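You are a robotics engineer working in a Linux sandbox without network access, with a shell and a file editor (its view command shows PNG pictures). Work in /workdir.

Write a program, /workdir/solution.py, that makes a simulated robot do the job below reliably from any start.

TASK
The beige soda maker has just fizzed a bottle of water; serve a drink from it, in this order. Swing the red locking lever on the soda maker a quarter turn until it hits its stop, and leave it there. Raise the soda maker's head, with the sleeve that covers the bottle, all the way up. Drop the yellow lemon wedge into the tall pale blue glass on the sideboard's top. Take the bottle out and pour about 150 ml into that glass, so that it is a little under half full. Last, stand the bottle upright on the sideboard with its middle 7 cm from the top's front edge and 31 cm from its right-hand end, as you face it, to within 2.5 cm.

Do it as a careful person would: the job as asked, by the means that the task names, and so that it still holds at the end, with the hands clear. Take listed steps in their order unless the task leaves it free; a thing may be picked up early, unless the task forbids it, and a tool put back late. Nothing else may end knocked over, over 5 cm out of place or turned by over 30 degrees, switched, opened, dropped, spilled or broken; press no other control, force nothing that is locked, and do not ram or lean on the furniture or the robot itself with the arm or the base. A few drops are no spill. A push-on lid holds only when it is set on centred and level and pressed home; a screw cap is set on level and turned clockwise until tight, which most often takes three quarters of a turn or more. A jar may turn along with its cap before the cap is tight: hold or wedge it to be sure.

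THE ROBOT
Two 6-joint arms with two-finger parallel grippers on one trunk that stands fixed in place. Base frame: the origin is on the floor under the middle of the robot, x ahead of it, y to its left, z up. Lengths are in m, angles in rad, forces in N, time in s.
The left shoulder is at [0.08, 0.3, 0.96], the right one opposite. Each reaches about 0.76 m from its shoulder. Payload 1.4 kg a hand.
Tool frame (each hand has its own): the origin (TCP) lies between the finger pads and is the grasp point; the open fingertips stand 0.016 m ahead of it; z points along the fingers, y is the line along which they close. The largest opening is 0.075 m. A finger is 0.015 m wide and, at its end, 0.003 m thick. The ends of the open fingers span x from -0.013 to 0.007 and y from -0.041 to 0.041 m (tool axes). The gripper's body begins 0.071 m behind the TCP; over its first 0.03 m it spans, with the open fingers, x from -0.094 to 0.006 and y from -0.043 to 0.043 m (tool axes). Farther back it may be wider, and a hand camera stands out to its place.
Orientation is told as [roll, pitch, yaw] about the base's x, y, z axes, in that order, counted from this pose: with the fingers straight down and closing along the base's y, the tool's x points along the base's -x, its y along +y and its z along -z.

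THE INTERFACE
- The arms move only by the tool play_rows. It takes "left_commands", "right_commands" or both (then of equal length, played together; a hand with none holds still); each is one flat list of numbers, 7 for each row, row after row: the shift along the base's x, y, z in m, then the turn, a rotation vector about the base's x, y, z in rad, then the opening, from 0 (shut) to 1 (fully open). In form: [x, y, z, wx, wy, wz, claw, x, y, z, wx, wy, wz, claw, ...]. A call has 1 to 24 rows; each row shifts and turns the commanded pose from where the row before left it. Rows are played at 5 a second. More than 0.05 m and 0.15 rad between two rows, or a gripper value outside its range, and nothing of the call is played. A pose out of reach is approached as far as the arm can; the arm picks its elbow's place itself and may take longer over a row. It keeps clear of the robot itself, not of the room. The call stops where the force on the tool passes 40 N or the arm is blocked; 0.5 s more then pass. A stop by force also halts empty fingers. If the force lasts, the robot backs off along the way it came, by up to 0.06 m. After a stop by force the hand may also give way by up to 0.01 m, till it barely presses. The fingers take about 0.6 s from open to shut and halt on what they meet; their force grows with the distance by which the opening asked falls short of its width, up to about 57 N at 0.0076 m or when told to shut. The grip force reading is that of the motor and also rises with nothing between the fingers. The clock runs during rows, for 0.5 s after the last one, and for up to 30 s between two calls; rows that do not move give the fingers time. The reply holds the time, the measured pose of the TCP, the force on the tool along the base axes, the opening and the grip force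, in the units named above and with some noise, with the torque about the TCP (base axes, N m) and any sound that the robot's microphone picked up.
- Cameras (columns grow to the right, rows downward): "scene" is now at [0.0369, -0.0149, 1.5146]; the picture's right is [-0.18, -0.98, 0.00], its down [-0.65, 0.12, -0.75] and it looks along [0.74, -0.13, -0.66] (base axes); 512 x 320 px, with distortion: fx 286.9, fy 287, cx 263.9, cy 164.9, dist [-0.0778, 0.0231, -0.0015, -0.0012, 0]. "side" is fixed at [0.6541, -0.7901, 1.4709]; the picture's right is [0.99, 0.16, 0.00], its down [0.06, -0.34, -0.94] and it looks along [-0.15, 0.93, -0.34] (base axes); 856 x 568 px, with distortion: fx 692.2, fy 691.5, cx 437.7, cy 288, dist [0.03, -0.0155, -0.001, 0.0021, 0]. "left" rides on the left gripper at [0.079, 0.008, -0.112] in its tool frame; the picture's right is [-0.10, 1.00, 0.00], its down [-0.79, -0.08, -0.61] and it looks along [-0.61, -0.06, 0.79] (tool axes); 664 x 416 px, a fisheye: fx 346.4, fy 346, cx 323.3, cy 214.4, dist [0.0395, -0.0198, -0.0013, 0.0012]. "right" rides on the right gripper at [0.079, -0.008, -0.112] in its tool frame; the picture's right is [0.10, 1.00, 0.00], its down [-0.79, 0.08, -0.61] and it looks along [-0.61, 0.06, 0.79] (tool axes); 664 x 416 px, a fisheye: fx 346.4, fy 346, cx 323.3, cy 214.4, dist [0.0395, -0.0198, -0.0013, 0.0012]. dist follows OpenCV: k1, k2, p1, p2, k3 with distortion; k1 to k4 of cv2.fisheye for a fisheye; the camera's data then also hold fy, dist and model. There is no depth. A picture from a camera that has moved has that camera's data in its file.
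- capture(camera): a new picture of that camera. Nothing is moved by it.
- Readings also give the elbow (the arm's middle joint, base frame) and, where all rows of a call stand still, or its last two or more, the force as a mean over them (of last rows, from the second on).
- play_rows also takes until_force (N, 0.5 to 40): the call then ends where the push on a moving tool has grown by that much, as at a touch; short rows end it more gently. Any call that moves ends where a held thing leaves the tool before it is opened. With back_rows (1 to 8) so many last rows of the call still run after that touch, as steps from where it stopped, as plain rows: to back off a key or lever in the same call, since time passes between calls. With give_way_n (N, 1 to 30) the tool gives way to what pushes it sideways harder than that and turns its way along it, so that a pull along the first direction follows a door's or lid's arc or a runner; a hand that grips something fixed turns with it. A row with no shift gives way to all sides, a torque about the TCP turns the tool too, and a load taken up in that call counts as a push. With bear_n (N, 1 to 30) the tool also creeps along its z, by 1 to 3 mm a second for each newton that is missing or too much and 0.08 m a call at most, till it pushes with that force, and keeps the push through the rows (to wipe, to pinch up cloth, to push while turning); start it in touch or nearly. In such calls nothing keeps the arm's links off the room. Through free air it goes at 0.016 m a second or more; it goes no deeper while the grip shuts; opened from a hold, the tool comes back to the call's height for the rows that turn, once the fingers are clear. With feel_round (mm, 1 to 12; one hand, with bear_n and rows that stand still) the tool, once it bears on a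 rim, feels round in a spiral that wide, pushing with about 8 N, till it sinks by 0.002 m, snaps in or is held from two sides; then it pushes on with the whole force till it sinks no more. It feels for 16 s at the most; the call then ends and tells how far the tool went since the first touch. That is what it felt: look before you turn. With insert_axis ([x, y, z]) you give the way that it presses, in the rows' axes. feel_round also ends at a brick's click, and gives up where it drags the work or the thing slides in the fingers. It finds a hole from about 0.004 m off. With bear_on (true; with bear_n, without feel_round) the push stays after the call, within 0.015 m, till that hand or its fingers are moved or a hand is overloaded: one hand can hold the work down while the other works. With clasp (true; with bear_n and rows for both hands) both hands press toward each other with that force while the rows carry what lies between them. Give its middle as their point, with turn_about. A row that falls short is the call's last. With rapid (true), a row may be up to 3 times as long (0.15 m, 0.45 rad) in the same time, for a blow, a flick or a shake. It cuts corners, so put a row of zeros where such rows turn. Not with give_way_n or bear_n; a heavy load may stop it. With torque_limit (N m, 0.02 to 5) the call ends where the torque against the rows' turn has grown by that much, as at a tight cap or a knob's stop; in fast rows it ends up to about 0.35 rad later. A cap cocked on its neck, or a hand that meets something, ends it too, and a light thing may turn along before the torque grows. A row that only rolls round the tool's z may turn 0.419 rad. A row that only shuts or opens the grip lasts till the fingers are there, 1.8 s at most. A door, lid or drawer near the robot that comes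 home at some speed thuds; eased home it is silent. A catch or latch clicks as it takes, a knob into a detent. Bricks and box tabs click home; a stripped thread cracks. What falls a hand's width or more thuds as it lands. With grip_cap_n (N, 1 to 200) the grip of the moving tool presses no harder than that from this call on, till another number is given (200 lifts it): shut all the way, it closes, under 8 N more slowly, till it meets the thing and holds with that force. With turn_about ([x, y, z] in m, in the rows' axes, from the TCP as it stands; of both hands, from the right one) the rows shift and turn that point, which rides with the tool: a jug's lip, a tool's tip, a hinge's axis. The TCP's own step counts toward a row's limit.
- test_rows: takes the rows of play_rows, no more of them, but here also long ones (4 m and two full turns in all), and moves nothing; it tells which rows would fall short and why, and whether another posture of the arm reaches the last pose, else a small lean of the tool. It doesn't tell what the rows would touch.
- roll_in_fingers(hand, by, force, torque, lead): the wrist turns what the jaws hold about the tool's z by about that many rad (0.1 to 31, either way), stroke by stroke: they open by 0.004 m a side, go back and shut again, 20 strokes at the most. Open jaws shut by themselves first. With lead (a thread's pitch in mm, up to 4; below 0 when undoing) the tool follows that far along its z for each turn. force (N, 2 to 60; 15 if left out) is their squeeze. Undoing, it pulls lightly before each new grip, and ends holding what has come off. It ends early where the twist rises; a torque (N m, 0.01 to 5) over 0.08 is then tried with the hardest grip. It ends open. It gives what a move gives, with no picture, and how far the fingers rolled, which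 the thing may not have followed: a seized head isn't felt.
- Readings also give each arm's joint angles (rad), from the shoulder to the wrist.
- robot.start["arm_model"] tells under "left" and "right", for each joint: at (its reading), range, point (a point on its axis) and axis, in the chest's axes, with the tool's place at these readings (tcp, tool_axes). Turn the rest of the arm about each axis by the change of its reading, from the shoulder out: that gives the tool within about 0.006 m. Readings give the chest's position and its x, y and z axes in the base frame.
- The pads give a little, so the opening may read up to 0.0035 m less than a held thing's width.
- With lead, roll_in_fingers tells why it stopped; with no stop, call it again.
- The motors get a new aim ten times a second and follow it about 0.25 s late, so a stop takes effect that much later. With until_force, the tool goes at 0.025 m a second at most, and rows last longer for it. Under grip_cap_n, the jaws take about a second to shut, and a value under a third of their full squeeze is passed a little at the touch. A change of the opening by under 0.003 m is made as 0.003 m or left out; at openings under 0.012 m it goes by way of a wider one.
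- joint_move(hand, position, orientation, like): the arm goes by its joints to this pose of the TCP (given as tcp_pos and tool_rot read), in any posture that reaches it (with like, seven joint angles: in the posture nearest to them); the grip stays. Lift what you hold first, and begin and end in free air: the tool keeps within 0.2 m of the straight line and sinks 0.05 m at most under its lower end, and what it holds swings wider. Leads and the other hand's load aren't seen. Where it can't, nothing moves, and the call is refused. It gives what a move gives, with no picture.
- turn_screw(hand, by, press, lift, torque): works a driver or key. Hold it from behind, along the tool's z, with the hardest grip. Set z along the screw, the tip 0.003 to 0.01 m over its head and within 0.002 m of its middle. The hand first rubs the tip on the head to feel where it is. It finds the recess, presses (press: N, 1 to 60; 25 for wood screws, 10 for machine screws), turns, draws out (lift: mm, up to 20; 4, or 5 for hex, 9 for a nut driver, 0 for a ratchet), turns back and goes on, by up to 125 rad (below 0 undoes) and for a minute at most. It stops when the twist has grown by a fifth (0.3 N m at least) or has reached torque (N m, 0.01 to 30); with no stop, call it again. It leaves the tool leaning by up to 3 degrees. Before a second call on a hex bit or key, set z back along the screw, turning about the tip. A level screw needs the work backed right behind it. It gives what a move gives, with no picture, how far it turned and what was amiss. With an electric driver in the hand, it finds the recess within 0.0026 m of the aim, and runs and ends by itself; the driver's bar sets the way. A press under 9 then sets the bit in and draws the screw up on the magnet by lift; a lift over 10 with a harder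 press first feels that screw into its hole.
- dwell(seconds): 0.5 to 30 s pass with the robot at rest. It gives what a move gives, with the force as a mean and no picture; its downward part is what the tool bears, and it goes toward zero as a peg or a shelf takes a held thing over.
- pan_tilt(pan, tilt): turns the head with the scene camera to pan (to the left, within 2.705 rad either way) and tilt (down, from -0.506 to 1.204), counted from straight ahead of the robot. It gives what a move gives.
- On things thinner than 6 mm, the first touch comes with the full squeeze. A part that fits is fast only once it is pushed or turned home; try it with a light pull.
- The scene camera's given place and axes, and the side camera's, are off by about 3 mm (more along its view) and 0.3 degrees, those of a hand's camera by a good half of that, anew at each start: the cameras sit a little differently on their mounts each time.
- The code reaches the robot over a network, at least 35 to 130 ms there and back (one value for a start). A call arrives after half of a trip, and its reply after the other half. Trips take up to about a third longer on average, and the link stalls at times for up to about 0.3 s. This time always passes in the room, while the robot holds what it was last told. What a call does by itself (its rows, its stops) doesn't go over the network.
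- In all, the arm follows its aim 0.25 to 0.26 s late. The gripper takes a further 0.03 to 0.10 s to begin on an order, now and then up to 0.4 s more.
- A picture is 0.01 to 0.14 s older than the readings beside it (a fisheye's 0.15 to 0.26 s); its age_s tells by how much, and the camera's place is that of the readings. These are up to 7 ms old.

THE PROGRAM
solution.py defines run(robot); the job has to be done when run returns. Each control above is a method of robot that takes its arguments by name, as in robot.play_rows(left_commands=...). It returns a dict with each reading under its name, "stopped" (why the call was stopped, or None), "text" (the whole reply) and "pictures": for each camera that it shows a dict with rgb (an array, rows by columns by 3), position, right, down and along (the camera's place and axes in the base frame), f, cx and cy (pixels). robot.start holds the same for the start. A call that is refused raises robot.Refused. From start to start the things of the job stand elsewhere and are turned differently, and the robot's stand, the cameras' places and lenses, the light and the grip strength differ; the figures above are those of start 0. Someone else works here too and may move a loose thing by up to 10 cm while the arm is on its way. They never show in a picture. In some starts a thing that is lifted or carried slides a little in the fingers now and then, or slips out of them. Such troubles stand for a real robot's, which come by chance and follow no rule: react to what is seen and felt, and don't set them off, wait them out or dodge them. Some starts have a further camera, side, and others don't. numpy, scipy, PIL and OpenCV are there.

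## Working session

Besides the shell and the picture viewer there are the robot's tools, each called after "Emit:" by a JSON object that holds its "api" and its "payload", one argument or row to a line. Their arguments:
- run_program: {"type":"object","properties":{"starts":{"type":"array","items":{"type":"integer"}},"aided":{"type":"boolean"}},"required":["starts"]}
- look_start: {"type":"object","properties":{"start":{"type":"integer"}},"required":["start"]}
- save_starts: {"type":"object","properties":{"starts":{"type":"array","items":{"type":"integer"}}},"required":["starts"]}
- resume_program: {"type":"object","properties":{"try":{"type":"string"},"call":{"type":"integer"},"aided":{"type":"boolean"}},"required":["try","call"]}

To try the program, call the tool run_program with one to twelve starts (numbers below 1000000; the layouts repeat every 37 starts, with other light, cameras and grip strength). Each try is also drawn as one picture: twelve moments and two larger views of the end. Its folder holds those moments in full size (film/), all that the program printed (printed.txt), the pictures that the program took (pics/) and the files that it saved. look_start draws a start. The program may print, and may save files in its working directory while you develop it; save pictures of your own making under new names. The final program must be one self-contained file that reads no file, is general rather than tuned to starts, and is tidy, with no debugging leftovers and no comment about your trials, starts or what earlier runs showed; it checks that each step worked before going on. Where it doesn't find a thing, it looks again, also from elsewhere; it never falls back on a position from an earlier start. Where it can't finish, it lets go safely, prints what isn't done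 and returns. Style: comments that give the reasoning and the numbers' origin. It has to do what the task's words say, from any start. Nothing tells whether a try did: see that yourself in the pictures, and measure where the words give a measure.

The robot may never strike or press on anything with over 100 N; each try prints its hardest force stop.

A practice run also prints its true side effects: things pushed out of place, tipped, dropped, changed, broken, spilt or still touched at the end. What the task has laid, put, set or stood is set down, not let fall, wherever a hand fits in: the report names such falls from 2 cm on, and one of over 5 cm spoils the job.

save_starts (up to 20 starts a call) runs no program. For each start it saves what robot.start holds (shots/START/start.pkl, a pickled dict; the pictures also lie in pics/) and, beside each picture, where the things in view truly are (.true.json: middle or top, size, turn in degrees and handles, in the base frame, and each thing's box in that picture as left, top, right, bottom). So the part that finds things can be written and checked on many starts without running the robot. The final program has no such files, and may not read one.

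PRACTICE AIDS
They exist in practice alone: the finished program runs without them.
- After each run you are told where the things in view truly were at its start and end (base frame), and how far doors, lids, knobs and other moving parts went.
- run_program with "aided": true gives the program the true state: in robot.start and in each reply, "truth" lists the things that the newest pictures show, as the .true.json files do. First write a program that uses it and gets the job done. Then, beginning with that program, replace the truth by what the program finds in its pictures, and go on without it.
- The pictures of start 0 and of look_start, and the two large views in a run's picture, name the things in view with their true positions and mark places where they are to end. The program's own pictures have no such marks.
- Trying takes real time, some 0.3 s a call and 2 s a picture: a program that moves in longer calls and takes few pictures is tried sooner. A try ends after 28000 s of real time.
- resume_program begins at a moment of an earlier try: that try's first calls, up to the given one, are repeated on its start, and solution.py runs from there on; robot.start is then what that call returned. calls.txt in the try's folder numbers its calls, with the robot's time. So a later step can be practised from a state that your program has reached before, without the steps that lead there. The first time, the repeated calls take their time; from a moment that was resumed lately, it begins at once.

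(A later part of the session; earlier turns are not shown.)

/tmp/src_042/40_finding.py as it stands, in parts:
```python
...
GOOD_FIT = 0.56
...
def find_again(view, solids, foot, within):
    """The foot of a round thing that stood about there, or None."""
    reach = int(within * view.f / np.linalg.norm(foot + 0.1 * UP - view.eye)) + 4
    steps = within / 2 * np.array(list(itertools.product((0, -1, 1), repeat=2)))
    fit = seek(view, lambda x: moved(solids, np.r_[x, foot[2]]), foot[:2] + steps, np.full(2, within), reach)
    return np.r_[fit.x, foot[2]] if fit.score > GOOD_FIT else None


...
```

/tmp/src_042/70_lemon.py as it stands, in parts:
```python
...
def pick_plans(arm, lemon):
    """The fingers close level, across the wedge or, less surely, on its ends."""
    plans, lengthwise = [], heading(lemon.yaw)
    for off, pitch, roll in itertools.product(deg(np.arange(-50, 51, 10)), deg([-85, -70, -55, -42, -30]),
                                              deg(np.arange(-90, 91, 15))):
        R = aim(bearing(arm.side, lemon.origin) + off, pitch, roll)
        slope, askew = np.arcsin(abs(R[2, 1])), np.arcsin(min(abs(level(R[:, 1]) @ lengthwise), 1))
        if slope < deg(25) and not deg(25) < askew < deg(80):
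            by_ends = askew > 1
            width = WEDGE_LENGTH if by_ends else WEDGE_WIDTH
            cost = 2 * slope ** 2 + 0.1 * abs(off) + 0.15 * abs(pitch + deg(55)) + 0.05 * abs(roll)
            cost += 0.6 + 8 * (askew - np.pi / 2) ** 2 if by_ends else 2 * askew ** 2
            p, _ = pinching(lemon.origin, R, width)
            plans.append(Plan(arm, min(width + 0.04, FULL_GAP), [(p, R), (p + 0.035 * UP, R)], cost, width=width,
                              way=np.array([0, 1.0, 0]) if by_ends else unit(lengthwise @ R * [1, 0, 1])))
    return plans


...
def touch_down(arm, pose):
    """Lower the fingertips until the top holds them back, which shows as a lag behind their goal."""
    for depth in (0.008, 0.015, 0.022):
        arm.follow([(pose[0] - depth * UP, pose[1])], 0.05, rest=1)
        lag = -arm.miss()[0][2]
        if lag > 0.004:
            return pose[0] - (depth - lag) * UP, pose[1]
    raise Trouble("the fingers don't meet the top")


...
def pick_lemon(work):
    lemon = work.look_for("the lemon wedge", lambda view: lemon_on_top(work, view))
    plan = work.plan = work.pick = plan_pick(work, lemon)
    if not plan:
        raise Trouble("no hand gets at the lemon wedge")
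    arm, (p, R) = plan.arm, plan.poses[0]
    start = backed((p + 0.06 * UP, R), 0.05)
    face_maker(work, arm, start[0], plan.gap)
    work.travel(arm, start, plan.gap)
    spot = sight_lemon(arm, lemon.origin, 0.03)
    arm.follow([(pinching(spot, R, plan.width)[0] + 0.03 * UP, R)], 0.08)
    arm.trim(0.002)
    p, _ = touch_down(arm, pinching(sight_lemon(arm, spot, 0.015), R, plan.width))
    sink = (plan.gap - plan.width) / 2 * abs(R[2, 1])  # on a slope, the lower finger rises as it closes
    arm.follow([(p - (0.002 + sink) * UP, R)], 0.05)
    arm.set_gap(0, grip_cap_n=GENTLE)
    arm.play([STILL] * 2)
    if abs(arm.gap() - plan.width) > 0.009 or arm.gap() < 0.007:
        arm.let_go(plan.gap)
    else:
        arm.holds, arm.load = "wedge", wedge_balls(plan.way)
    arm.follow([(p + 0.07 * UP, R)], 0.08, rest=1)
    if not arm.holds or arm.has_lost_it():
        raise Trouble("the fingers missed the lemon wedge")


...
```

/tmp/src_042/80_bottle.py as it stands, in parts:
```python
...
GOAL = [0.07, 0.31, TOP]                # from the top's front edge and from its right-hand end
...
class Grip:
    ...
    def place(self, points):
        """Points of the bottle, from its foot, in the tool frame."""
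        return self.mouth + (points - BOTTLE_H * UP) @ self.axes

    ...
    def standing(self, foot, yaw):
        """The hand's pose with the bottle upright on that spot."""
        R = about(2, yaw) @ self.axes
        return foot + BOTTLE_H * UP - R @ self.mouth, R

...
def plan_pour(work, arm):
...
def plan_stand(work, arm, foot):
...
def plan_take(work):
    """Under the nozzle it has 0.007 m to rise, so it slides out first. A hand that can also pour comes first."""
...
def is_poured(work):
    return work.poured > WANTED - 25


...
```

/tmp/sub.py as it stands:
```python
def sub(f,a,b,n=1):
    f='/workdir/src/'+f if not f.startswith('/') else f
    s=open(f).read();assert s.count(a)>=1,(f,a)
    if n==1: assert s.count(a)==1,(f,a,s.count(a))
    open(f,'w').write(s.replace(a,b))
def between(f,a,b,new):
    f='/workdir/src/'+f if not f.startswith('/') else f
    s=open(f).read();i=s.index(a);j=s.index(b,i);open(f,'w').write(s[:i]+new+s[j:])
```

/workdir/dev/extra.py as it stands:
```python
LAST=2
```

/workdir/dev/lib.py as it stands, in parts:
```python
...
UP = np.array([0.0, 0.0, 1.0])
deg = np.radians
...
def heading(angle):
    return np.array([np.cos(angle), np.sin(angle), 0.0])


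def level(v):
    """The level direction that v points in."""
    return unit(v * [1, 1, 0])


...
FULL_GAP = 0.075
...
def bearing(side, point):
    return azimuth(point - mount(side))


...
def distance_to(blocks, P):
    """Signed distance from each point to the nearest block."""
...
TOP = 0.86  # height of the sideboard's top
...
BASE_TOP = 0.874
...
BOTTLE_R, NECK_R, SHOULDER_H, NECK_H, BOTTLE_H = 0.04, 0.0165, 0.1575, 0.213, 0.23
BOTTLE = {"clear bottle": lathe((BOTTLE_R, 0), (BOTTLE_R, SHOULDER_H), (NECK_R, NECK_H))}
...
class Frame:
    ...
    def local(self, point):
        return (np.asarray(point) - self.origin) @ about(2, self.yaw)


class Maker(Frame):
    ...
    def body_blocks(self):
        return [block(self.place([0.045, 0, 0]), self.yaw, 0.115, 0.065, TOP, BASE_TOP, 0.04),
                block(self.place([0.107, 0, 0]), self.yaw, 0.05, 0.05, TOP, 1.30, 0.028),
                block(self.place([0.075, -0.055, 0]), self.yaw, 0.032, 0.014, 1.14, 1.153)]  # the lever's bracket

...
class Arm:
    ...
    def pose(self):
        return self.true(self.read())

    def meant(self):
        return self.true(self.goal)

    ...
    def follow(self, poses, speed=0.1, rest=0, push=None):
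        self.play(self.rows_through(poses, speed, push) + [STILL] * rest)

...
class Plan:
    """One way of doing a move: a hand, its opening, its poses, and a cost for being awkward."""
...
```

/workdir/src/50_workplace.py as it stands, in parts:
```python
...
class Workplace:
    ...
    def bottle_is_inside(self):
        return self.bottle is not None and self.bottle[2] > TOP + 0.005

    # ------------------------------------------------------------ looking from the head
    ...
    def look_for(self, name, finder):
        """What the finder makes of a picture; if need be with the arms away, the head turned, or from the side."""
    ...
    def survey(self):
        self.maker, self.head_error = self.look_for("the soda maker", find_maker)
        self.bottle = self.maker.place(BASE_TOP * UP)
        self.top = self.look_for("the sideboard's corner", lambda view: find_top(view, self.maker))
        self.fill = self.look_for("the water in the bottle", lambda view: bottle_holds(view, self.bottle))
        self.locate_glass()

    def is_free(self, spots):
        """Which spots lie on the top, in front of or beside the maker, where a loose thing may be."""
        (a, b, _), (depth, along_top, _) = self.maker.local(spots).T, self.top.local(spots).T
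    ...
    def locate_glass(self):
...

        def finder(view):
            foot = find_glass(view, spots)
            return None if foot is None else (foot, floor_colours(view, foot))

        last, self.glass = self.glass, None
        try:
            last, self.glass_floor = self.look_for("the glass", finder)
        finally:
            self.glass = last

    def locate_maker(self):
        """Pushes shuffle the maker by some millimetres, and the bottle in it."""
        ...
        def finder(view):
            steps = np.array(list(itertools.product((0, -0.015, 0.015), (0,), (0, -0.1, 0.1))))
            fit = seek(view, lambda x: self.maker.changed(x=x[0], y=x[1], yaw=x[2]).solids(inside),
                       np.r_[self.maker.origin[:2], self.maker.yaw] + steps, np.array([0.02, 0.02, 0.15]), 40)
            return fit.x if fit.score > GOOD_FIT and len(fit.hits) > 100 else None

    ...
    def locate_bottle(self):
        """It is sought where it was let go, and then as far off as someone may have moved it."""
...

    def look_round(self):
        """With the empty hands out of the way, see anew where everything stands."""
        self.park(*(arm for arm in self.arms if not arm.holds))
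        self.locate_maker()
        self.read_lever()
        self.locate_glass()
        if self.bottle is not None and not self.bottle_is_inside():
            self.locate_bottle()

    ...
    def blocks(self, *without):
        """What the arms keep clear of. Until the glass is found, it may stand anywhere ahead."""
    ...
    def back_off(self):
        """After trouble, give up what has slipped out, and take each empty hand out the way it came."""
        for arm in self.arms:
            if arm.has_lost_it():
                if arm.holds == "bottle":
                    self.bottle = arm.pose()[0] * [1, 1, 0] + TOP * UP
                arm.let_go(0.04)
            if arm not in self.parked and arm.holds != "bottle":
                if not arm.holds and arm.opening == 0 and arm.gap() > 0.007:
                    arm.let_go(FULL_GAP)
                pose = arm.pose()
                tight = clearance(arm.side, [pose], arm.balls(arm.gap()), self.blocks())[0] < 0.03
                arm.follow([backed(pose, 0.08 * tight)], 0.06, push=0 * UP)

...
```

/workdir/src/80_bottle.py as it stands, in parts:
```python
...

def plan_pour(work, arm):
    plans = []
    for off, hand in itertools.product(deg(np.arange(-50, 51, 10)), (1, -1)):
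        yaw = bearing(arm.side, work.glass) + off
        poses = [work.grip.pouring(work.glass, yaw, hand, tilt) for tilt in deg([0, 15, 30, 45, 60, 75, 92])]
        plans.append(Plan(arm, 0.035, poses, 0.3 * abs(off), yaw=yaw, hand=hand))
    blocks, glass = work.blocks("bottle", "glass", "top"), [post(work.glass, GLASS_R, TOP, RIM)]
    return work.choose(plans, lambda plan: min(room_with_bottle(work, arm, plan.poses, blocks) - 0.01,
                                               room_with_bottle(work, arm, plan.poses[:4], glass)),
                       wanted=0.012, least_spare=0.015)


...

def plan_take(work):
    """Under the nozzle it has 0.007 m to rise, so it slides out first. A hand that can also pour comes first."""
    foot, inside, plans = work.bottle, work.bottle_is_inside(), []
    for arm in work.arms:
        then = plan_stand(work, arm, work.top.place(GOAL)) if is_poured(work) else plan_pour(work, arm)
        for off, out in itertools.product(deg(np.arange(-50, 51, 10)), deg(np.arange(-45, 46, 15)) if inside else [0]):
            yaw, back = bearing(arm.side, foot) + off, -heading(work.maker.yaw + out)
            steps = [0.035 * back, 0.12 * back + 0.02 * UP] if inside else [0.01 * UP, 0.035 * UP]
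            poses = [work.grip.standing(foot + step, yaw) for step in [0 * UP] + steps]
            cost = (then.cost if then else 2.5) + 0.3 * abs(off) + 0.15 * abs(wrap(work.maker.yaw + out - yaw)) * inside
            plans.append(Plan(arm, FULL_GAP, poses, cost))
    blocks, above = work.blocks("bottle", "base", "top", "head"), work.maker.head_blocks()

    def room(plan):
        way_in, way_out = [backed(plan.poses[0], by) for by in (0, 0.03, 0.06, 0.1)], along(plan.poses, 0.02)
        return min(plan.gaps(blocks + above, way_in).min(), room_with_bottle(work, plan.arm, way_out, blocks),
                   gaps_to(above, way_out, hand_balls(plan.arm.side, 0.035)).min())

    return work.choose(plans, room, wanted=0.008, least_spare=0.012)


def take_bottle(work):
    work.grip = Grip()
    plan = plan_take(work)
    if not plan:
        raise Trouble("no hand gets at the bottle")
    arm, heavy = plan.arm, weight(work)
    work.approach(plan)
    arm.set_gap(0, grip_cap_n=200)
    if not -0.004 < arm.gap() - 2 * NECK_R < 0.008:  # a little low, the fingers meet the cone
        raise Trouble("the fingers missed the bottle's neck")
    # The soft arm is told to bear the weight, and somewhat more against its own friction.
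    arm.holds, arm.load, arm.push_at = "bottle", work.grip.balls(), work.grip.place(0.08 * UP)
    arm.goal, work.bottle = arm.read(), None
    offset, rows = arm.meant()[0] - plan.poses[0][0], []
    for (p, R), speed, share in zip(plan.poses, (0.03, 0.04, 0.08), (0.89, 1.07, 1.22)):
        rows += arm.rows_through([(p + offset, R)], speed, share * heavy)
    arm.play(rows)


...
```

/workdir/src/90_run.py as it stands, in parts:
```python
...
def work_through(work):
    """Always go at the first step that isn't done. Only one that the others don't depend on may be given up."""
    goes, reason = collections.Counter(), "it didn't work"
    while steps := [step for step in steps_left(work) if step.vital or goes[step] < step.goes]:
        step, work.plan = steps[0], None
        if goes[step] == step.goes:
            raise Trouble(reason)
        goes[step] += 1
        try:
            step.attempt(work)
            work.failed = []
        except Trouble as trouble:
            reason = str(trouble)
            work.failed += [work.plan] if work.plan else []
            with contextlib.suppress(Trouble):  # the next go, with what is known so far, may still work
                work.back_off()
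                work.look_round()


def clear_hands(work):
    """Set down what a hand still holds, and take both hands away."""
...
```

```bash
cd /workdir; grep -h "plan_pour" runs/03[6-9]*/log.txt runs/04*/log.txt | grep -o "hand=-\?1" | sort | uniq -c; grep -l "hand=-1" runs/*/log.txt; grep -h "sight_grip" runs/04[0-2]*/log.txt | awk '{$1="";$2="";$3="";print}' | cut -c1-80 | sort | uniq -c | sort -rn | head -40; cat dev/t_pick.py; cat dev/all.sh; sed -n 1,200p dev/fake_patch.py
```

```text
      2 hand=-1
     15 hand=1
runs/036_start10/log.txt
runs/036_start23/log.txt
      1    sight_grip mouth [6 0 0] swivel 2.8 gap 0.0345 tilt 1
      1    sight_grip mouth [4 2 1] swivel 5.3 gap 0.0345 tilt 70
      1    sight_grip mouth [4 2 1] swivel 4.7 gap 0.0345 tilt 2
      1    sight_grip mouth [12 2 0] swivel 6.0 gap 0.0344 tilt 1
      1    sight_grip mouth [0 1 0] swivel 6.9 gap 0.0346 tilt 1
      1    sight_grip mouth [0 0 0] swivel 0.0 gap 0.0350 tilt 3
      1    sight_grip mouth [0 0 0] swivel 0.0 gap 0.0348 tilt 68
      1    sight_grip mouth [0 0 0] swivel 0.0 gap 0.0345 tilt 3
      1    sight_grip mouth [-8 2 1] swivel 1.3 gap 0.0348 tilt 2
      1    sight_grip mouth [-3 3 0] swivel 6.8 gap 0.0347 tilt 71
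      1    sight_grip mouth [-3 -3 0] swivel 6.2 gap 0.0348 tilt 4
      1    sight_grip mouth [-2 2 0] swivel 6.2 gap 0.0347 tilt 4
      1    sight_grip mouth [-2 -3 -1] swivel 1.8 gap 0.0345 tilt 1
      1    sight_grip mouth [-1 0 0] swivel 0.7 gap 0.0351 tilt 2
      1    sight_grip mouth [-1 -2 0] swivel -0.4 gap 0.0347 tilt 69
      1    sight_grip mouth [ 6 -2 0] swivel 9.4 gap 0.0344 tilt 11
      1    sight_grip mouth [ 1 -2 0] swivel 3.5 gap 0.0352 tilt 2
      1    sight_grip mouth [ 1 -2 0] swivel 3.5 gap 0.0348 tilt 67
      1    sight_grip mouth [ 1 -1 0] swivel 3.3 gap 0.0348 tilt 66
import sys;sys.path[:0]=['/workdir','/workdir/dev']
from lib import *
import glob
for f in sorted(glob.glob('/workdir/runs/0[34]*/log.txt')):
    L=open(f).read().split('\n')
    for i,l in enumerate(L):
        m=re.search(r'plan_pick (\w) c([\d.]+) room (\S+) spare (\S+) p \[(.*?)\] az (\S+) pitch (\S+) wyaw (\S+) roll (\S+) gap (\S+) width=(\S+)',l)
        if not m: continue
        p=np.array(m[5].split(),float)/1000;side={'l':'left','r':'right'}[m[1]]
        best=min(deg(np.arange(-90,91,15)),key=lambda r:abs(np.degrees(stance_of(side,[(p,aim(deg(float(m[6])),deg(float(m[7])),r))])[0][5])-float(m[9])))
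        R=aim(deg(float(m[6])),deg(float(m[7])),best)
        res=next((x for x in L[i:i+40] if 'set_gap 0.000' in x or 'TROUBLE' in x),'');td=next((x for x in L[i:i+40] if 'touch_down' in x),'')
        ly=re.search(r'\), (\S+)\) true',L[i-1]);ask=np.degrees(np.arcsin(abs(level(R[:,1])@heading(deg(float(ly[1])))))) if ly else -1
        print(f.split('/')[-2].ljust(12),m[1],'pitch',m[7],'roll %4.0f slope %3.0f askew %3.0f'%(np.degrees(best),np.degrees(np.arcsin(abs(R[2,1]))),ask),'w',m[11],'|',re.sub(r' +',' ',td[td.find('at'):]),'|',re.sub(r' +',' ',res[res.find(']')+1:])[:50])
cd /workdir; ./build.sh dev/harness.py; cd dev; export OMP_NUM_THREADS=1; (python3 fake.py "range(0,37,2)" -v > /tmp/f0.txt 2>&1 &  python3 fake.py "range(1,37,2)" -v > /tmp/f1.txt 2>&1; wait); grep -hE "^[0-9]+ t|^Not|Error|Trace" /tmp/f0.txt /tmp/f1.txt | sort -n | cut -c1-260 | sed 's/calls.*cpu/cpu/'
S.find_maker=lambda v:(S.Maker(*R.L['maker']),np.zeros(6))
S.find_top=lambda v,m:S.Frame(*R.L['top'])
S.bottle_holds=lambda v,f:400.
S.find_glass=lambda v,s:R.L['glass']
S.find_lemon=lambda v,ok:R.L['lemon'] and S.Frame(*R.L['lemon'])
S.find_again=lambda v,so,foot,w:foot
W.locate_maker=lambda w:w.picture()
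def fix(w,arm,off=None,solids=None): R.t+=1;return arm.look()
W.fix=fix
def measure(w,arm,name,expected,off=None): R.t+=1.5;arm.look();return expected,0.01
W.measure=measure
S.touch_down=lambda arm,pose:(arm.follow([pose],0.05,rest=1),pose)[1]
lg=S.Arm.let_go
def let_go(arm,gap):
    p,Rm=arm.pose()
    if arm.holds=='wedge': R.L['lemon']=None if p[2]>0.95 else (*(p+Rm@S.PINCH)[:2],S.azimuth(Rm@(arm.load[-1,:3]-arm.load[0,:3])))
    lg(arm,gap)
S.Arm.let_go=let_go
S.floor_colours=lambda v,g:np.arange(10.)*(R.L['lemon'] is None)
S.seek=lambda *a,**k:S.Fit(np.zeros(6),np.ones(100))
def water_in(v,g):
    R.w=getattr(R,'w',0)+18
    return R.w if R.w>60 else None
S.water_in=water_in
S.sight_grip=lambda w,a:a.look()
W.read_lever=lambda w:w.picture()
```

```bash
cd /workdir; grep -E "find_again|TROUBLE" runs/042_start3/log.txt | sed -E 's/ +/ /g' | cut -c1-190; cat dev/sub.py; cat dev/refit.py
```

```text
[88 153s w643] TROUBLE pour_drink the left hand was stopped: stopped in row 13 (left hand): the held thing left the tool; the commanded pose is now the measured one | lever 90 pivot [702 79]
[94 159s w1136] find_again None | lever 90 pivot [702 79] lift 135 wedge [548 -90 876] glass [531 -95 925] bottle [ 400 1144 40]
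[94 159s w1136] find_again None | lever 90 pivot [702 79] lift 135 wedge [548 -90 876] glass [531 -95 925] bottle [ 400 1144 40]
[95 159s w1169] find_again None | lever 90 pivot [702 79] lift 135 wedge [548 -90 876] glass [531 -95 925] bottle [ 400 1144 40]
[95 159s w1169] find_again None | lever 90 pivot [702 79] lift 135 wedge [548 -90 876] glass [531 -95 925] bottle [ 400 1144 40]
[97 162s w1234] find_again None | lever 90 pivot [702 79] lift 135 wedge [548 -90 876] glass [531 -95 925] bottle [ 400 1144 40]
[97 162s w1234] find_again [716 399 860] | lever 90 pivot [702 79] lift 135 wedge [548 -90 876] glass [531 -95 925] bottle [ 400 1144 40]
[99 164s w1326] find_again None | lever 90 pivot [702 79] lift 135 wedge [548 -90 876] glass [531 -95 925] bottle [ 400 1144 40]
[99 164s w1326] find_again None | lever 90 pivot [702 79] lift 135 wedge [548 -90 876] glass [531 -95 925] bottle [ 400 1144 40]
[101 165s w1380] find_again None | lever 90 pivot [702 79] lift 135 wedge [548 -90 876] glass [531 -95 925] bottle [ 400 1144 40]
[101 165s w1380] find_again None | lever 90 pivot [702 79] lift 135 wedge [548 -90 876] glass [531 -95 925] bottle [ 400 1144 40]
[103 167s w1440] find_again None | lever 90 pivot [702 79] lift 135 wedge [548 -90 876] glass [531 -95 925] bottle [ 400 1144 40]
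[103 167s w1440] find_again None | lever 90 pivot [702 79] lift 135 wedge [548 -90 876] glass [531 -95 925] bottle [ 400 1144 40]
[105 170s w1482] find_again None | lever 90 pivot [702 79] lift 135 wedge [548 -90 876] glass [531 -95 925] bottle [ 400 1144 40]
[105 170s w1482] find_again None | lever 90 pivot [702 79] lift 135 wedge [548 -90 876] glass [531 -95 925] bottle [ 400 1144 40]
[107 172s w1521] find_again None | lever 90 pivot [702 79] lift 135 wedge [548 -90 876] glass [531 -95 925] bottle [ 400 1144 40]
[107 172s w1521] find_again [677 240 860] | lever 90 pivot [702 79] lift 135 wedge [548 -90 876] glass [531 -95 925] bottle [ 400 1144 40]
[113 183s w1670] TROUBLE pour_drink the fingers missed the bottle's neck | lever 90 pivot [702 79] lift 135 wedge [548 -90 876] glass [531 -95 925] bottle [ 400 1144 40]
[118 189s w1716] find_again None | lever 90 pivot [702 79] lift 135 wedge [548 -90 876] glass [531 -95 925] bottle [ 400 1144 40]
[118 189s w1716] find_again None | lever 90 pivot [702 79] lift 135 wedge [548 -90 876] glass [531 -95 925] bottle [ 400 1144 40]
[119 189s w1719] find_again None | lever 90 pivot [702 79] lift 135 wedge [548 -90 876] glass [531 -95 925] bottle [ 400 1144 40]
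[119 189s w1719] find_again None | lever 90 pivot [702 79] lift 135 wedge [548 -90 876] glass [531 -95 925] bottle [ 400 1144 40]
[121 191s w1736] find_again None | lever 90 pivot [702 79] lift 135 wedge [548 -90 876] glass [531 -95 925] bottle [ 400 1144 40]
[121 191s w1736] find_again [719 400 860] | lever 90 pivot [702 79] lift 135 wedge [548 -90 876] glass [531 -95 925] bottle [ 400 1144 40]
[123 193s w1755] find_again None | lever 90 pivot [702 79] lift 135 wedge [548 -90 876] glass [531 -95 925] bottle [ 400 1144 40]
[123 193s w1755] find_again None | lever 90 pivot [702 79] lift 135 wedge [548 -90 876] glass [531 -95 925] bottle [ 400 1144 40]
[125 195s w1772] find_again None | lever 90 pivot [702 79] lift 135 wedge [548 -90 876] glass [531 -95 925] bottle [ 400 1144 40]
[125 195s w1772] find_again [717 382 860] | lever 90 pivot [702 79] lift 135 wedge [548 -90 876] glass [531 -95 925] bottle [ 400 1144 40]
[127 197s w1796] find_again None | lever 90 pivot [702 79] lift 135 wedge [548 -90 876] glass [531 -95 925] bottle [ 400 1144 40]
[127 197s w1796] find_again [714 397 860] | lever 90 pivot [702 79] lift 135 wedge [548 -90 876] glass [531 -95 925] bottle [ 400 1144 40]
[129 199s w1829] find_again None | lever 90 pivot [702 79] lift 135 wedge [548 -90 876] glass [531 -95 925] bottle [ 400 1144 40]
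[129 199s w1829] find_again None | lever 90 pivot [702 79] lift 135 wedge [548 -90 876] glass [531 -95 925] bottle [ 400 1144 40]
[131 201s w1861] find_again [682 282 860] | lever 90 pivot [702 79] lift 135 wedge [548 -90 876] glass [531 -95 925] bottle [ 400 1144 40]
[131 201s w1861] TROUBLE pour_drink no hand gets at the bottle | lever 90 pivot [702 79] lift 135 wedge [548 -90 876] glass [531 -95 925] bottle [ 400 1144 40]
[134 201s w1877] find_again None | lever 90 pivot [702 79] lift 135 wedge [548 -90 876] glass [531 -95 925] bottle [ 400 1144 40]
[134 201s w1877] find_again None | lever 90 pivot [702 79] lift 135 wedge [548 -90 876] glass [531 -95 925] bottle [ 400 1144 40]
[135 201s w1883] find_again [633 342 860] | lever 90 pivot [702 79] lift 135 wedge [548 -90 876] glass [531 -95 925] bottle [ 400 1144 40]
[135 201s w1883] find_again [718 399 860] | lever 90 pivot [702 79] lift 135 wedge [548 -90 876] glass [531 -95 925] bottle [ 400 1144 40]
[137 204s w1907] find_again None | lever 90 pivot [702 79] lift 135 wedge [548 -90 876] glass [531 -95 925] bottle [ 400 1144 40]
[137 204s w1907] find_again [716 398 860] | lever 90 pivot [702 79] lift 135 wedge [548 -90 876] glass [531 -95 925] bottle [ 400 1144 40]
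[139 206s w1930] find_again None | lever 90 pivot [702 79] lift 135 wedge [548 -90 876] glass [531 -95 925] bottle [ 400 1144 40]
[139 206s w1930] find_again [633 355 860] | lever 90 pivot [702 79] lift 135 wedge [548 -90 876] glass [531 -95 925] bottle [ 400 1144 40]
[141 208s w1951] find_again None | lever 90 pivot [702 79] lift 135 wedge [548 -90 876] glass [531 -95 925] bottle [ 400 1144 40]
[141 208s w1951] find_again [719 402 860] | lever 90 pivot [702 79] lift 135 wedge [548 -90 876] glass [531 -95 925] bottle [ 400 1144 40]
[143 210s w1973] find_again None | lever 90 pivot [702 79] lift 135 wedge [548 -90 876] glass [531 -95 925] bottle [ 400 1144 40]
[143 210s w1973] find_again [718 399 860] | lever 90 pivot [702 79] lift 135 wedge [548 -90 876] glass [531 -95 925] bottle [ 400 1144 40]
[145 213s w2005] find_again None | lever 90 pivot [702 79] lift 135 wedge [548 -90 876] glass [531 -95 925] bottle [ 400 1144 40]
[145 213s w2005] find_again None | lever 90 pivot [702 79] lift 135 wedge [548 -90 876] glass [531 -95 925] bottle [ 400 1144 40]
[147 215s w2030] find_again [674 320 860] | lever 90 pivot [702 79] lift 135 wedge [548 -90 876] glass [531 -95 925] bottle [ 400 1144 40]
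[147 215s w2030] find_again [674 323 860] | lever 90 pivot [702 79] lift 135 wedge [548 -90 876] glass [531 -95 925] bottle [ 400 1144 40]
[147 215s w2030] TROUBLE pour_drink no hand gets at the bottle | lever 90 pivot [702 79] lift 135 wedge [548 -90 876] glass [531 -95 925] bottle [ 400 1144 40]
[150 215s w2046] find_again [709 378 860] | lever 90 pivot [702 79] lift 135 wedge [548 -90 876] glass [531 -95 925] bottle [ 400 1144 40]
[150 215s w2047] find_again None | lever 90 pivot [702 79] lift 135 wedge [548 -90 876] glass [531 -95 925] bottle [ 400 1144 40]
[151 215s w2053] find_again [690 369 860] | lever 90 pivot [702 79] lift 135 wedge [548 -90 876] glass [531 -95 925] bottle [ 400 1144 40]
[151 215s w2053] find_again [721 402 860] | lever 90 pivot [702 79] lift 135 wedge [548 -90 876] glass [531 -95 925] bottle [ 400 1144 40]
[153 218s w2081] find_again None | lever 90 pivot [702 79] lift 135 wedge [548 -90 876] glass [531 -95 925] bottle [ 400 1144 40]
[153 218s w2081] find_again [716 398 860] | lever 90 pivot [702 79] lift 135 wedge [548 -90 876] glass [531 -95 925] bottle [ 400 1144 40]
[155 220s w2115] find_again None | lever 90 pivot [702 79] lift 135 wedge [548 -90 876] glass [531 -95 925] bottle [ 400 1144 40]
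[155 220s w2115] find_again [634 355 860] | lever 90 pivot [702 79] lift 135 wedge [548 -90 876] glass [531 -95 925] bottle [ 400 1144 40]
[157 222s w2147] find_again [591 325 860] | lever 90 pivot [702 79] lift 135 wedge [548 -90 876] glass [531 -95 925] bottle [ 400 1144 40]
[158 223s w2161] TROUBLE pour_drink no hand gets at the bottle | lever 90 pivot [702 79] lift 135 wedge [548 -90 876] glass [531 -95 925] bottle [ 400 1144 40]
[161 223s w2176] find_again [628 356 860] | lever 90 pivot [702 79] lift 135 wedge [548 -90 876] glass [531 -95 925] bottle [ 400 1144 40]
[161 223s w2176] find_again None | lever 90 pivot [702 79] lift 135 wedge [548 -90 876] glass [531 -95 925] bottle [ 400 1144 40]
[162 223s w2182] find_again [620 352 860] | lever 90 pivot [702 79] lift 135 wedge [548 -90 876] glass [531 -95 925] bottle [ 400 1144 40]
[162 223s w2182] find_again [720 402 860] | lever 90 pivot [702 79] lift 135 wedge [548 -90 876] glass [531 -95 925] bottle [ 400 1144 40]
[164 226s w2213] find_again [623 357 860] | lever 90 pivot [702 79] lift 135 wedge [548 -90 876] glass [531 -95 925] bottle [ 400 1144 40]
[164 226s w2213] find_again [722 401 860] | lever 90 pivot [702 79] lift 135 wedge [548 -90 876] glass [531 -95 925] bottle [ 400 1144 40]
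[166 228s w2244] find_again [633 354 860] | lever 90 pivot [702 79] lift 135 wedge [548 -90 876] glass [531 -95 925] bottle [ 400 1144 40]
[166 228s w2244] find_again None | lever 90 pivot [702 79] lift 135 wedge [548 -90 876] glass [531 -95 925] bottle [ 400 1144 40]
[168 230s w2272] find_again [621 353 860] | lever 90 pivot [702 79] lift 135 wedge [548 -90 876] glass [531 -95 925] bottle [ 400 1144 40]
[168 230s w2272] find_again None | lever 90 pivot [702 79] lift 135 wedge [548 -90 876] glass [531 -95 925] bottle [ 400 1144 40]
[170 232s w2301] find_again None | lever 90 pivot [702 79] lift 135 wedge [548 -90 876] glass [531 -95 925] bottle [ 400 1144 40]
[170 232s w2302] find_again [716 398 860] | lever 90 pivot [702 79] lift 135 wedge [548 -90 876] glass [531 -95 925] bottle [ 400 1144 40]
[172 234s w2339] find_again None | lever 90 pivot [702 79] lift 135 wedge [548 -90 876] glass [531 -95 925] bottle [ 400 1144 40]
[172 234s w2339] find_again [709 380 860] | lever 90 pivot [702 79] lift 135 wedge [548 -90 876] glass [531 -95 925] bottle [ 400 1144 40]
[174 236s w2375] find_again None | lever 90 pivot [702 79] lift 135 wedge [548 -90 876] glass [531 -95 925] bottle [ 400 1144 40]
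[174 236s w2375] find_again [674 320 860] | lever 90 pivot [702 79] lift 135 wedge [548 -90 876] glass [531 -95 925] bottle [ 400 1144 40]
[174 236s w2375] TROUBLE pour_drink no hand gets at the bottle | lever 90 pivot [702 79] lift 135 wedge [548 -90 876] glass [531 -95 925] bottle [ 400 1144 40]
[177 236s w2397] find_again [628 355 860] | lever 90 pivot [702 79] lift 135 wedge [548 -90 876] glass [531 -95 925] bottle [ 400 1144 40]
[177 236s w2397] find_again [716 399 860] | lever 90 pivot [702 79] lift 135 wedge [548 -90 876] glass [531 -95 925] bottle [ 400 1144 40]
[178 236s w2401] find_again [626 356 860] | lever 90 pivot [702 79] lift 135 wedge [548 -90 876] glass [531 -95 925] bottle [ 400 1144 40]
[178 236s w2401] find_again None | lever 90 pivot [702 79] lift 135 wedge [548 -90 876] glass [531 -95 925] bottle [ 400 1144 40]
[180 239s w2434] find_again [623 358 860] | lever 90 pivot [702 79] lift 135 wedge [548 -90 876] glass [531 -95 925] bottle [ 400 1144 40]
[180 239s w2434] find_again [627 359 860] | lever 90 pivot [702 79] lift 135 wedge [548 -90 876] glass [531 -95 925] bottle [ 400 1144 40]
[182 241s w2469] find_again [635 355 860] | lever 90 pivot [702 79] lift 135 wedge [548 -90 876] glass [531 -95 925] bottle [ 400 1144 40]
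[182 241s w2469] find_again None | lever 90 pivot [702 79] lift 135 wedge [548 -90 876] glass [531 -95 925] bottle [ 400 1144 40]
[184 243s w2500] find_again [622 354 860] | lever 90 pivot [702 79] lift 135 wedge [548 -90 876] glass [531 -95 925] bottle [ 400 1144 40]
[184 243s w2500] find_again [720 401 860] | lever 90 pivot [702 79] lift 135 wedge [548 -90 876] glass [531 -95 925] bottle [ 400 1144 40]
[186 245s w2528] find_again None | lever 90 pivot [702 79] lift 135 wedge [548 -90 876] glass [531 -95 925] bottle [ 400 1144 40]
[186 245s w2528] find_again [717 400 860] | lever 90 pivot [702 79] lift 135 wedge [548 -90 876] glass [531 -95 925] bottle [ 400 1144 40]
[188 247s w2565] find_again None | lever 90 pivot [702 79] lift 135 wedge [548 -90 876] glass [531 -95 925] bottle [ 400 1144 40]
[188 247s w2565] find_again None | lever 90 pivot [702 79] lift 135 wedge [548 -90 876] glass [531 -95 925] bottle [ 400 1144 40]
[190 249s w2599] find_again None | lever 90 pivot [702 79] lift 135 wedge [548 -90 876] glass [531 -95 925] bottle [ 400 1144 40]
[190 249s w2599] find_again [674 320 860] | lever 90 pivot [702 79] lift 135 wedge [548 -90 876] glass [531 -95 925] bottle [ 400 1144 40]
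[190 249s w2599] TROUBLE pour_drink no hand gets at the bottle | lever 90 pivot [702 79] lift 135 wedge [548 -90 876] glass [531 -95 925] bottle [ 400 1144 40]
[193 249s w2619] find_again [630 358 860] | lever 90 pivot [702 79] lift 135 wedge [548 -90 876] glass [531 -95 925] bottle [ 400 1144 40]
[193 249s w2619] find_again None | lever 90 pivot [702 79] lift 135 wedge [548 -90 876] glass [531 -95 925] bottle [ 400 1144 40]
[194 249s w2624] find_again [627 356 860] | lever 90 pivot [702 79] lift 135 wedge [548 -90 876] glass [531 -95 925] bottle [ 400 1144 40]
[194 249s w2624] find_again [718 401 860] | lever 90 pivot [702 79] lift 135 wedge [548 -90 876] glass [531 -95 925] bottle [ 400 1144 40]
[196 253s w2655] find_again None | lever 90 pivot [702 79] lift 135 wedge [548 -90 876] glass [531 -95 925] bottle [ 400 1144 40]
[196 253s w2655] find_again [717 399 860] | lever 90 pivot [702 79] lift 135 wedge [548 -90 876] glass [531 -95 925] bottle [ 400 1144 40]
[198 255s w2686] find_again [630 354 860] | lever 90 pivot [702 79] lift 135 wedge [548 -90 876] glass [531 -95 925] bottle [ 400 1144 40]
[198 255s w2686] find_again None | lever 90 pivot [702 79] lift 135 wedge [548 -90 876] glass [531 -95 925] bottle [ 400 1144 40]
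[200 256s w2715] find_again [625 355 860] | lever 90 pivot [702 79] lift 135 wedge [548 -90 876] glass [531 -95 925] bottle [ 400 1144 40]
[200 256s w2715] find_again [718 401 860] | lever 90 pivot [702 79] lift 135 wedge [548 -90 876] glass [531 -95 925] bottle [ 400 1144 40]
[202 258s w2747] find_again None | lever 90 pivot [702 79] lift 135 wedge [548 -90 876] glass [531 -95 925] bottle [ 400 1144 40]
[202 258s w2747] find_again [714 398 860] | lever 90 pivot [702 79] lift 135 wedge [548 -90 876] glass [531 -95 925] bottle [ 400 1144 40]
[204 261s w2787] find_again None | lever 90 pivot [702 79] lift 135 wedge [548 -90 876] glass [531 -95 925] bottle [ 400 1144 40]
[204 261s w2787] find_again None | lever 90 pivot [702 79] lift 135 wedge [548 -90 876] glass [531 -95 925] bottle [ 400 1144 40]
[206 263s w2821] find_again None | lever 90 pivot [702 79] lift 135 wedge [548 -90 876] glass [531 -95 925] bottle [ 400 1144 40]
[206 263s w2821] find_again [674 321 860] | lever 90 pivot [702 79] lift 135 wedge [548 -90 876] glass [531 -95 925] bottle [ 400 1144 40]
[206 263s w2821] TROUBLE pour_drink no hand gets at the bottle | lever 90 pivot [702 79] lift 135 wedge [548 -90 876] glass [531 -95 925] bottle [ 400 1144 40]
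[209 263s w2843] find_again [628 356 860] | lever 90 pivot [702 79] lift 135 wedge [548 -90 876] glass [531 -95 925] bottle [ 400 1144 40]
[209 263s w2843] find_again None | lever 90 pivot [702 79] lift 135 wedge [548 -90 876] glass [531 -95 925] bottle [ 400 1144 40]
[210 263s w2847] find_again [623 354 860] | lever 90 pivot [702 79] lift 135 wedge [548 -90 876] glass [531 -95 925] bottle [ 400 1144 40]
[210 263s w2847] find_again [623 354 860] | lever 90 pivot [702 79] lift 135 wedge [548 -90 876] glass [531 -95 925] bottle [ 400 1144 40]
[212 266s w2877] find_again None | lever 90 pivot [702 79] lift 135 wedge [548 -90 876] glass [531 -95 925] bottle [ 400 1144 40]
[212 266s w2878] find_again [716 399 860] | lever 90 pivot [702 79] lift 135 wedge [548 -90 876] glass [531 -95 925] bottle [ 400 1144 40]
[214 268s w2908] find_again [628 351 860] | lever 90 pivot [702 79] lift 135 wedge [548 -90 876] glass [531 -95 925] bottle [ 400 1144 40]
[214 268s w2908] find_again None | lever 90 pivot [702 79] lift 135 wedge [548 -90 876] glass [531 -95 925] bottle [ 400 1144 40]
[216 270s w2936] find_again [624 355 860] | lever 90 pivot [702 79] lift 135 wedge [548 -90 876] glass [531 -95 925] bottle [ 400 1144 40]
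[216 270s w2936] find_again [717 401 860] | lever 90 pivot [702 79] lift 135 wedge [548 -90 876] glass [531 -95 925] bottle [ 400 1144 40]
[218 272s w2968] find_again None | lever 90 pivot [702 79] lift 135 wedge [548 -90 876] glass [531 -95 925] bottle [ 400 1144 40]
[218 272s w2968] find_again [714 398 860] | lever 90 pivot [702 79] lift 135 wedge [548 -90 876] glass [531 -95 925] bottle [ 400 1144 40]
[220 274s w3005] find_again None | lever 90 pivot [702 79] lift 135 wedge [548 -90 876] glass [531 -95 925] bottle [ 400 1144 40]
[220 274s w3005] find_again None | lever 90 pivot [702 79] lift 135 wedge [548 -90 876] glass [531 -95 925] bottle [ 400 1144 40]
[222 276s w3038] find_again None | lever 90 pivot [702 79] lift 135 wedge [548 -90 876] glass [531 -95 925] bottle [ 400 1144 40]
[222 276s w3038] find_again [674 320 860] | lever 90 pivot [702 79] lift 135 wedge [548 -90 876] glass [531 -95 925] bottle [ 400 1144 40]
def sub(f,a,b,n=1):
    f='/workdir/src/'+f if not f.startswith('/') else f
    s=open(f).read();assert s.count(a)>=1,(f,a)
    if n==1: assert s.count(a)==1,(f,a,s.count(a))
    open(f,'w').write(s.replace(a,b))
def between(f,a,b,new):
    f='/workdir/src/'+f if not f.startswith('/') else f
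    s=open(f).read();i=s.index(a);j=s.index(b,i);open(f,'w').write(s[:i]+new+s[j:])
import sys,re,os
from offs import *
def maker_true(T):
    c=T['soda maker catch'];h=T['soda maker head'];d=np.array(c['pivot'][:2])-h['handles'][0][:2]
    yaw=np.arctan2(d[1],d[0])-np.arctan2(-0.058,0.114)
    o=np.array(c['pivot'])-about(2,yaw)@PIVOT
    return Maker(o[0],o[1],yaw,deg(c['now']),0.135-h['now'])
if __name__=='__main__':
  for d in sys.argv[1:]:
    d='/workdir/runs/'+d;out=[]
    tot={int(m[1]):(np.array(m[2].split(),float)/1000,deg(np.array(m[3].split(),float))) for m in re.finditer(r'learn . cap (\d+) moved \[.*?\] total \[(.*?)\] \[(.*?)\]',open(d+'/log.txt').read())}
    for f in sorted(glob.glob(d+'/cap*_left_*.pkl')+glob.glob(d+'/cap*_right_*.pkl')):
        c=pickle.load(open(f,'rb'));n=int(re.search(r'cap(\d+)',f)[1])
        if n not in tot or c['tag'] not in('fix','measure'): continue
        a=arm_of(c);m=maker_true(c['T']);p,R=a.read()
        a.error=np.subtract(*stance_of(a.side,[(p+tot[n][0]-[0.005,0,0],turn(tot[n][1])@R),(p,R)]))
        v=a.look();b=c['T']['soda bottle']['centre'];inside=np.linalg.norm(b[:2]-m.origin[:2])<0.01
        fit=camera_error(v,m.solids(inside),0.006,0.02)
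        if fit.score<0.58 or len(fit.hits)<300: continue
        a.learn(v,fit.x)
        out.append(dict(n=n,call=c['call'],side=a.side,read=a.read(),true=a.pose(),q=np.delete(a.value('joint angles'),2),err=a.error,sd=fit.error,held=not inside,score=fit.score))
    pickle.dump(out,open(d+'/refit.pk','wb'))
```

View /workdir/runs/042_start3/film/02_189s.png

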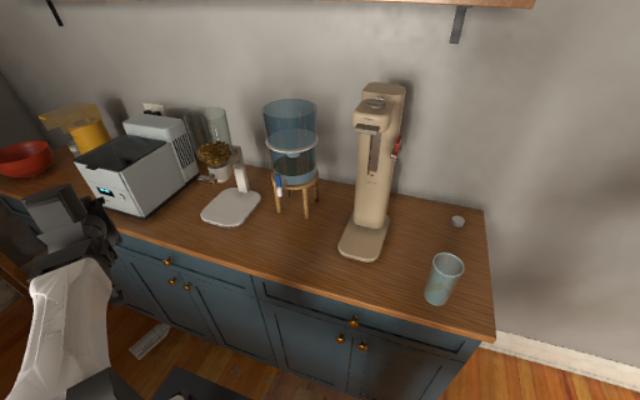

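```bash
cd /workdir/dev; cp -r ../src /tmp/src_043; python3 - <<'EOF'
from sub import *
# wedge pick
sub('70_lemon.py','if slope < deg(25) and','if slope < deg(22) and')
sub('70_lemon.py','cost = 2 * slope ** 2 +','cost = 4 * slope ** 2 +')
sub('70_lemon.py','''    sink = (plan.gap - plan.width) / 2 * abs(R[2, 1])  # on a slope, the lower finger rises as it closes
    arm.follow([(p - (0.002 + sink) * UP, R)], 0.05)
''','''    # On a slope, the lower finger rises as it closes. The hand follows only while it leans on the top.
    sink = (plan.gap - plan.width) / 2 * abs(R[2, 1])
    if arm.meant()[0][2] > p[2] - sink - 0.004:
        arm.follow([(p - (sink + 0.005) * UP, R)], 0.05)
''')
sub('70_lemon.py','for depth in (0.008, 0.015, 0.022):','for depth in (0.007, 0.012, 0.017, 0.023):')
# the search for the bottle
sub('40_finding.py','''    return np.r_[fit.x, foot[2]] if fit.score > GOOD_FIT else None''',
'''    is_there = fit.score > GOOD_FIT and np.linalg.norm(fit.x - foot[:2]) < 1.3 * within
    return np.r_[fit.x, foot[2]] if is_there else None''')
sub('50_workplace.py','''        return self.bottle is not None and self.bottle[2] > TOP + 0.005
''','''        return self.bottle is not None and np.linalg.norm(self.bottle - self.maker.place(BASE_TOP * UP)) < 0.005

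    def under(self, point):
        """The spot under the point, on the maker's base or else on the top."""
        spot = point * [1, 1, 0] + TOP * UP
        return spot + (BASE_TOP - TOP) * UP * (distance_to(self.maker.body_blocks()[:1], spot + 0.005 * UP) < 0)
''')
between('50_workplace.py','''        def finder(view):
            for within in (0.04, 0.11):''','''    def look_round(self):''','''        def finder(view):
            for within, z in itertools.product((0.04, 0.11), {self.bottle[2]: 0, TOP: 0}):
                foot = find_again(view, BOTTLE, self.bottle * [1, 1, 0] + z * UP, within)
                if foot is not None and self.under(foot)[2] == z and self.top.local(foot)[:2].min() > 0:
                    if distance_to(self.blocks("bottle", "top", "base"), foot + 0.01 * UP) > BOTTLE_R / 2:
                        return foot
            return None

        self.bottle = self.look_for("the bottle", finder)

''')
sub('50_workplace.py','''        self.locate_glass()
        if self.bottle is not None and not self.bottle_is_inside():
            self.locate_bottle()
''','''        self.locate_glass()
''')
sub('50_workplace.py','''"""With the empty hands out of the way, see anew where everything stands."""''','''"""With the empty hands out of the way, see anew how the maker and the glass stand."""''')
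sub('50_workplace.py','''self.bottle = arm.pose()[0] * [1, 1, 0] + TOP * UP''','''self.bottle = self.under(arm.pose()[0])''')
sub('90_run.py','''                work.look_round()
''','''                work.look_round()
            if work.bottle is not None and not work.bottle_is_inside():
                work.locate_bottle()  # if it stands nowhere, it is no use going on
''')
# the way out of the maker
between('80_bottle.py','def plan_take(work):','    blocks, above =','''def plan_take(work):
    """Under the nozzle it has 0.007 m to rise, so it slides off the maker's base first, and not to the top's very edge.

    A hand that can also pour comes first."""
    foot, plans = work.bottle, []
    ends = [foot + 0.035 * UP] if foot[2] == TOP else [
        work.maker.place(-0.125 * heading(out) + (BASE_TOP + 0.012) * UP) for out in deg(np.arange(-45, 76, 15))]
    for arm in work.arms:
        then = plan_stand(work, arm, work.top.place(GOAL)) if is_poured(work) else plan_pour(work, arm)
        for off, end in itertools.product(deg(np.arange(-50, 51, 10)), ends):
            yaw = bearing(arm.side, foot) + off
            free = foot + 0.01 * UP if foot[2] == TOP else foot - 0.033 * heading(yaw)
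            cost = 0.3 * abs(off) + 0.05 * (1 + level(end - free) @ heading(yaw))
            cost += (then.cost if then else 2.5) + 4 * max(0.07 - work.top.local(end)[0], 0)
            plans.append(Plan(arm, FULL_GAP, [work.grip.standing(spot, yaw) for spot in (foot, free, end)], cost))
''')
sub('80_bottle.py','zip(plan.poses, (0.03, 0.04, 0.08), (0.89, 1.07, 1.22))','zip(plan.poses, (0.03, 0.04, 0.06), (0.89, 1.07, 1.22))')
sub('80_bottle.py','''def plan_pour(work, arm):
    plans = []
''','''def plan_pour(work, arm):
    """The side of the glass that the bottle comes from is the better one, as it is carried less far."""
    plans, start = [], arm.meant()[0] if work.bottle is None else work.bottle + BOTTLE_H * UP
''')
sub('80_bottle.py','''        plans.append(Plan(arm, 0.035, poses, 0.3 * abs(off), yaw=yaw, hand=hand))''','''        cost = 0.3 * abs(off) + 0.4 * np.linalg.norm(poses[0][0] - start)
        plans.append(Plan(arm, 0.035, poses, cost, yaw=yaw, hand=hand))''')
EOF
: > extra.py; cd ..; time bash dev/all.sh
```

```text
built
0 t 218 cpu 9 swing:28 swing:48 squee:75 lift_:102 serve:137 pour_:194 put_b:218 
1 t 184 cpu 9 swing:31 squee:56 lift_:84 serve:120 pour_:170 put_b:184 
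2 t 201 cpu 6 swing:25 swing:42 squee:64 lift_:87 serve:122 pour_:179 put_b:201 
3 t 204 cpu 6 swing:25 swing:42 squee:64 lift_:87 serve:123 pour_:181 put_b:204 
4 t 187 cpu 5 swing:27 squee:47 lift_:75 serve:108 pour_:164 put_b:187 
5 t 180 cpu 5 swing:27 squee:48 lift_:77 serve:112 pour_:162 put_b:180 
6 t 203 cpu 6 swing:28 squee:50 lift_:78 serve:115 pour_:173 put_b:203 
7 t 186 cpu 8 swing:30 squee:55 lift_:83 serve:119 pour_:169 put_b:186 
8 t 199 cpu 7 swing:28 squee:50 lift_:80 serve:119 pour_:175 put_b:199 {'reach 1 pick_lemon'}
9 t 207 cpu 9 swing:26 swing:44 squee:66 lift_:89 serve:129 pour_:185 put_b:207 
10 t 189 cpu 5 swing:27 squee:51 lift_:79 serve:116 pour_:170 put_b:189 {'reach 4 pick_lemon'}
11 t 276 cpu 68 swing:57 swing:106 squee:129 lift_:158 serve:193 pour_:253 put_b:276 
12 t 186 cpu 6 swing:29 squee:53 lift_:83 serve:119 pour_:169 put_b:186 
13 t 233 cpu 22 swing:41 swing:61 squee:83 lift_:111 serve:149 pour_:209 put_b:233 
14 t 190 cpu 6 swing:27 squee:48 lift_:75 serve:108 pour_:164 put_b:190 
15 t 205 cpu 8 swing:29 squee:51 lift_:79 serve:114 pour_:174 put_b:205 
16 t 196 cpu 5 swing:27 squee:48 lift_:77 serve:113 pour_:170 put_b:196 
17 t 197 cpu 7 swing:29 squee:49 lift_:76 serve:114 pour_:171 put_b:197 
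18 t 191 cpu 8 swing:26 swing:43 squee:66 lift_:88 serve:122 pour_:175 put_b:191 
19 t 223 cpu 12 swing:27 swing:49 squee:76 lift_:105 serve:141 pour_:200 put_b:223 
20 t 187 cpu 6 swing:26 squee:46 lift_:73 serve:107 pour_:163 put_b:187 
21 t 182 cpu 7 swing:28 squee:51 lift_:80 serve:117 pour_:167 put_b:182 {'reach 3 pick_lemon'}
22 t 198 cpu 8 swing:29 squee:54 lift_:83 serve:117 pour_:175 put_b:198 
23 t 200 cpu 8 swing:28 squee:50 lift_:79 serve:115 pour_:174 put_b:200 
24 t 201 cpu 10 swing:30 squee:56 lift_:83 serve:121 pour_:179 put_b:201 
25 t 183 cpu 5 swing:27 squee:46 lift_:73 serve:112 pour_:164 put_b:183 {'reach 1 pick_lemon'}
26 t 240 cpu 11 swing:27 swing:45 squee:67 lift_:90 serve:124 serve:157 pour_:216 put_b:240 
27 t 246 cpu 16 swing:37 swing:55 squee:77 lift_:106 serve:163 pour_:223 put_b:246 {'the left hand has no clear way'}
28 t 193 cpu 9 swing:29 squee:51 lift_:80 serve:113 pour_:172 put_b:193 
29 t 176 cpu 5 swing:27 squee:48 lift_:77 serve:111 pour_:161 put_b:176 
30 t 187 cpu 8 swing:30 squee:54 lift_:81 serve:118 pour_:169 put_b:187 
31 t 195 cpu 5 swing:28 squee:50 lift_:79 serve:112 pour_:172 put_b:195 
32 t 183 cpu 7 swing:28 squee:50 lift_:79 serve:113 pour_:165 put_b:183 
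33 t 200 cpu 6 swing:27 squee:50 lift_:80 serve:117 pour_:176 put_b:200 {'reach 1 pick_lemon'}
34 t 186 cpu 10 swing:30 squee:56 lift_:84 serve:121 pour_:170 put_b:186 
35 t 182 cpu 8 swing:29 squee:51 lift_:81 serve:116 pour_:166 put_b:182 
36 t 190 cpu 7 swing:28 squee:49 lift_:72 serve:107 pour_:167 put_b:190 
real	4m11.267s
user	6m49.555s
sys	0m3.776s
```

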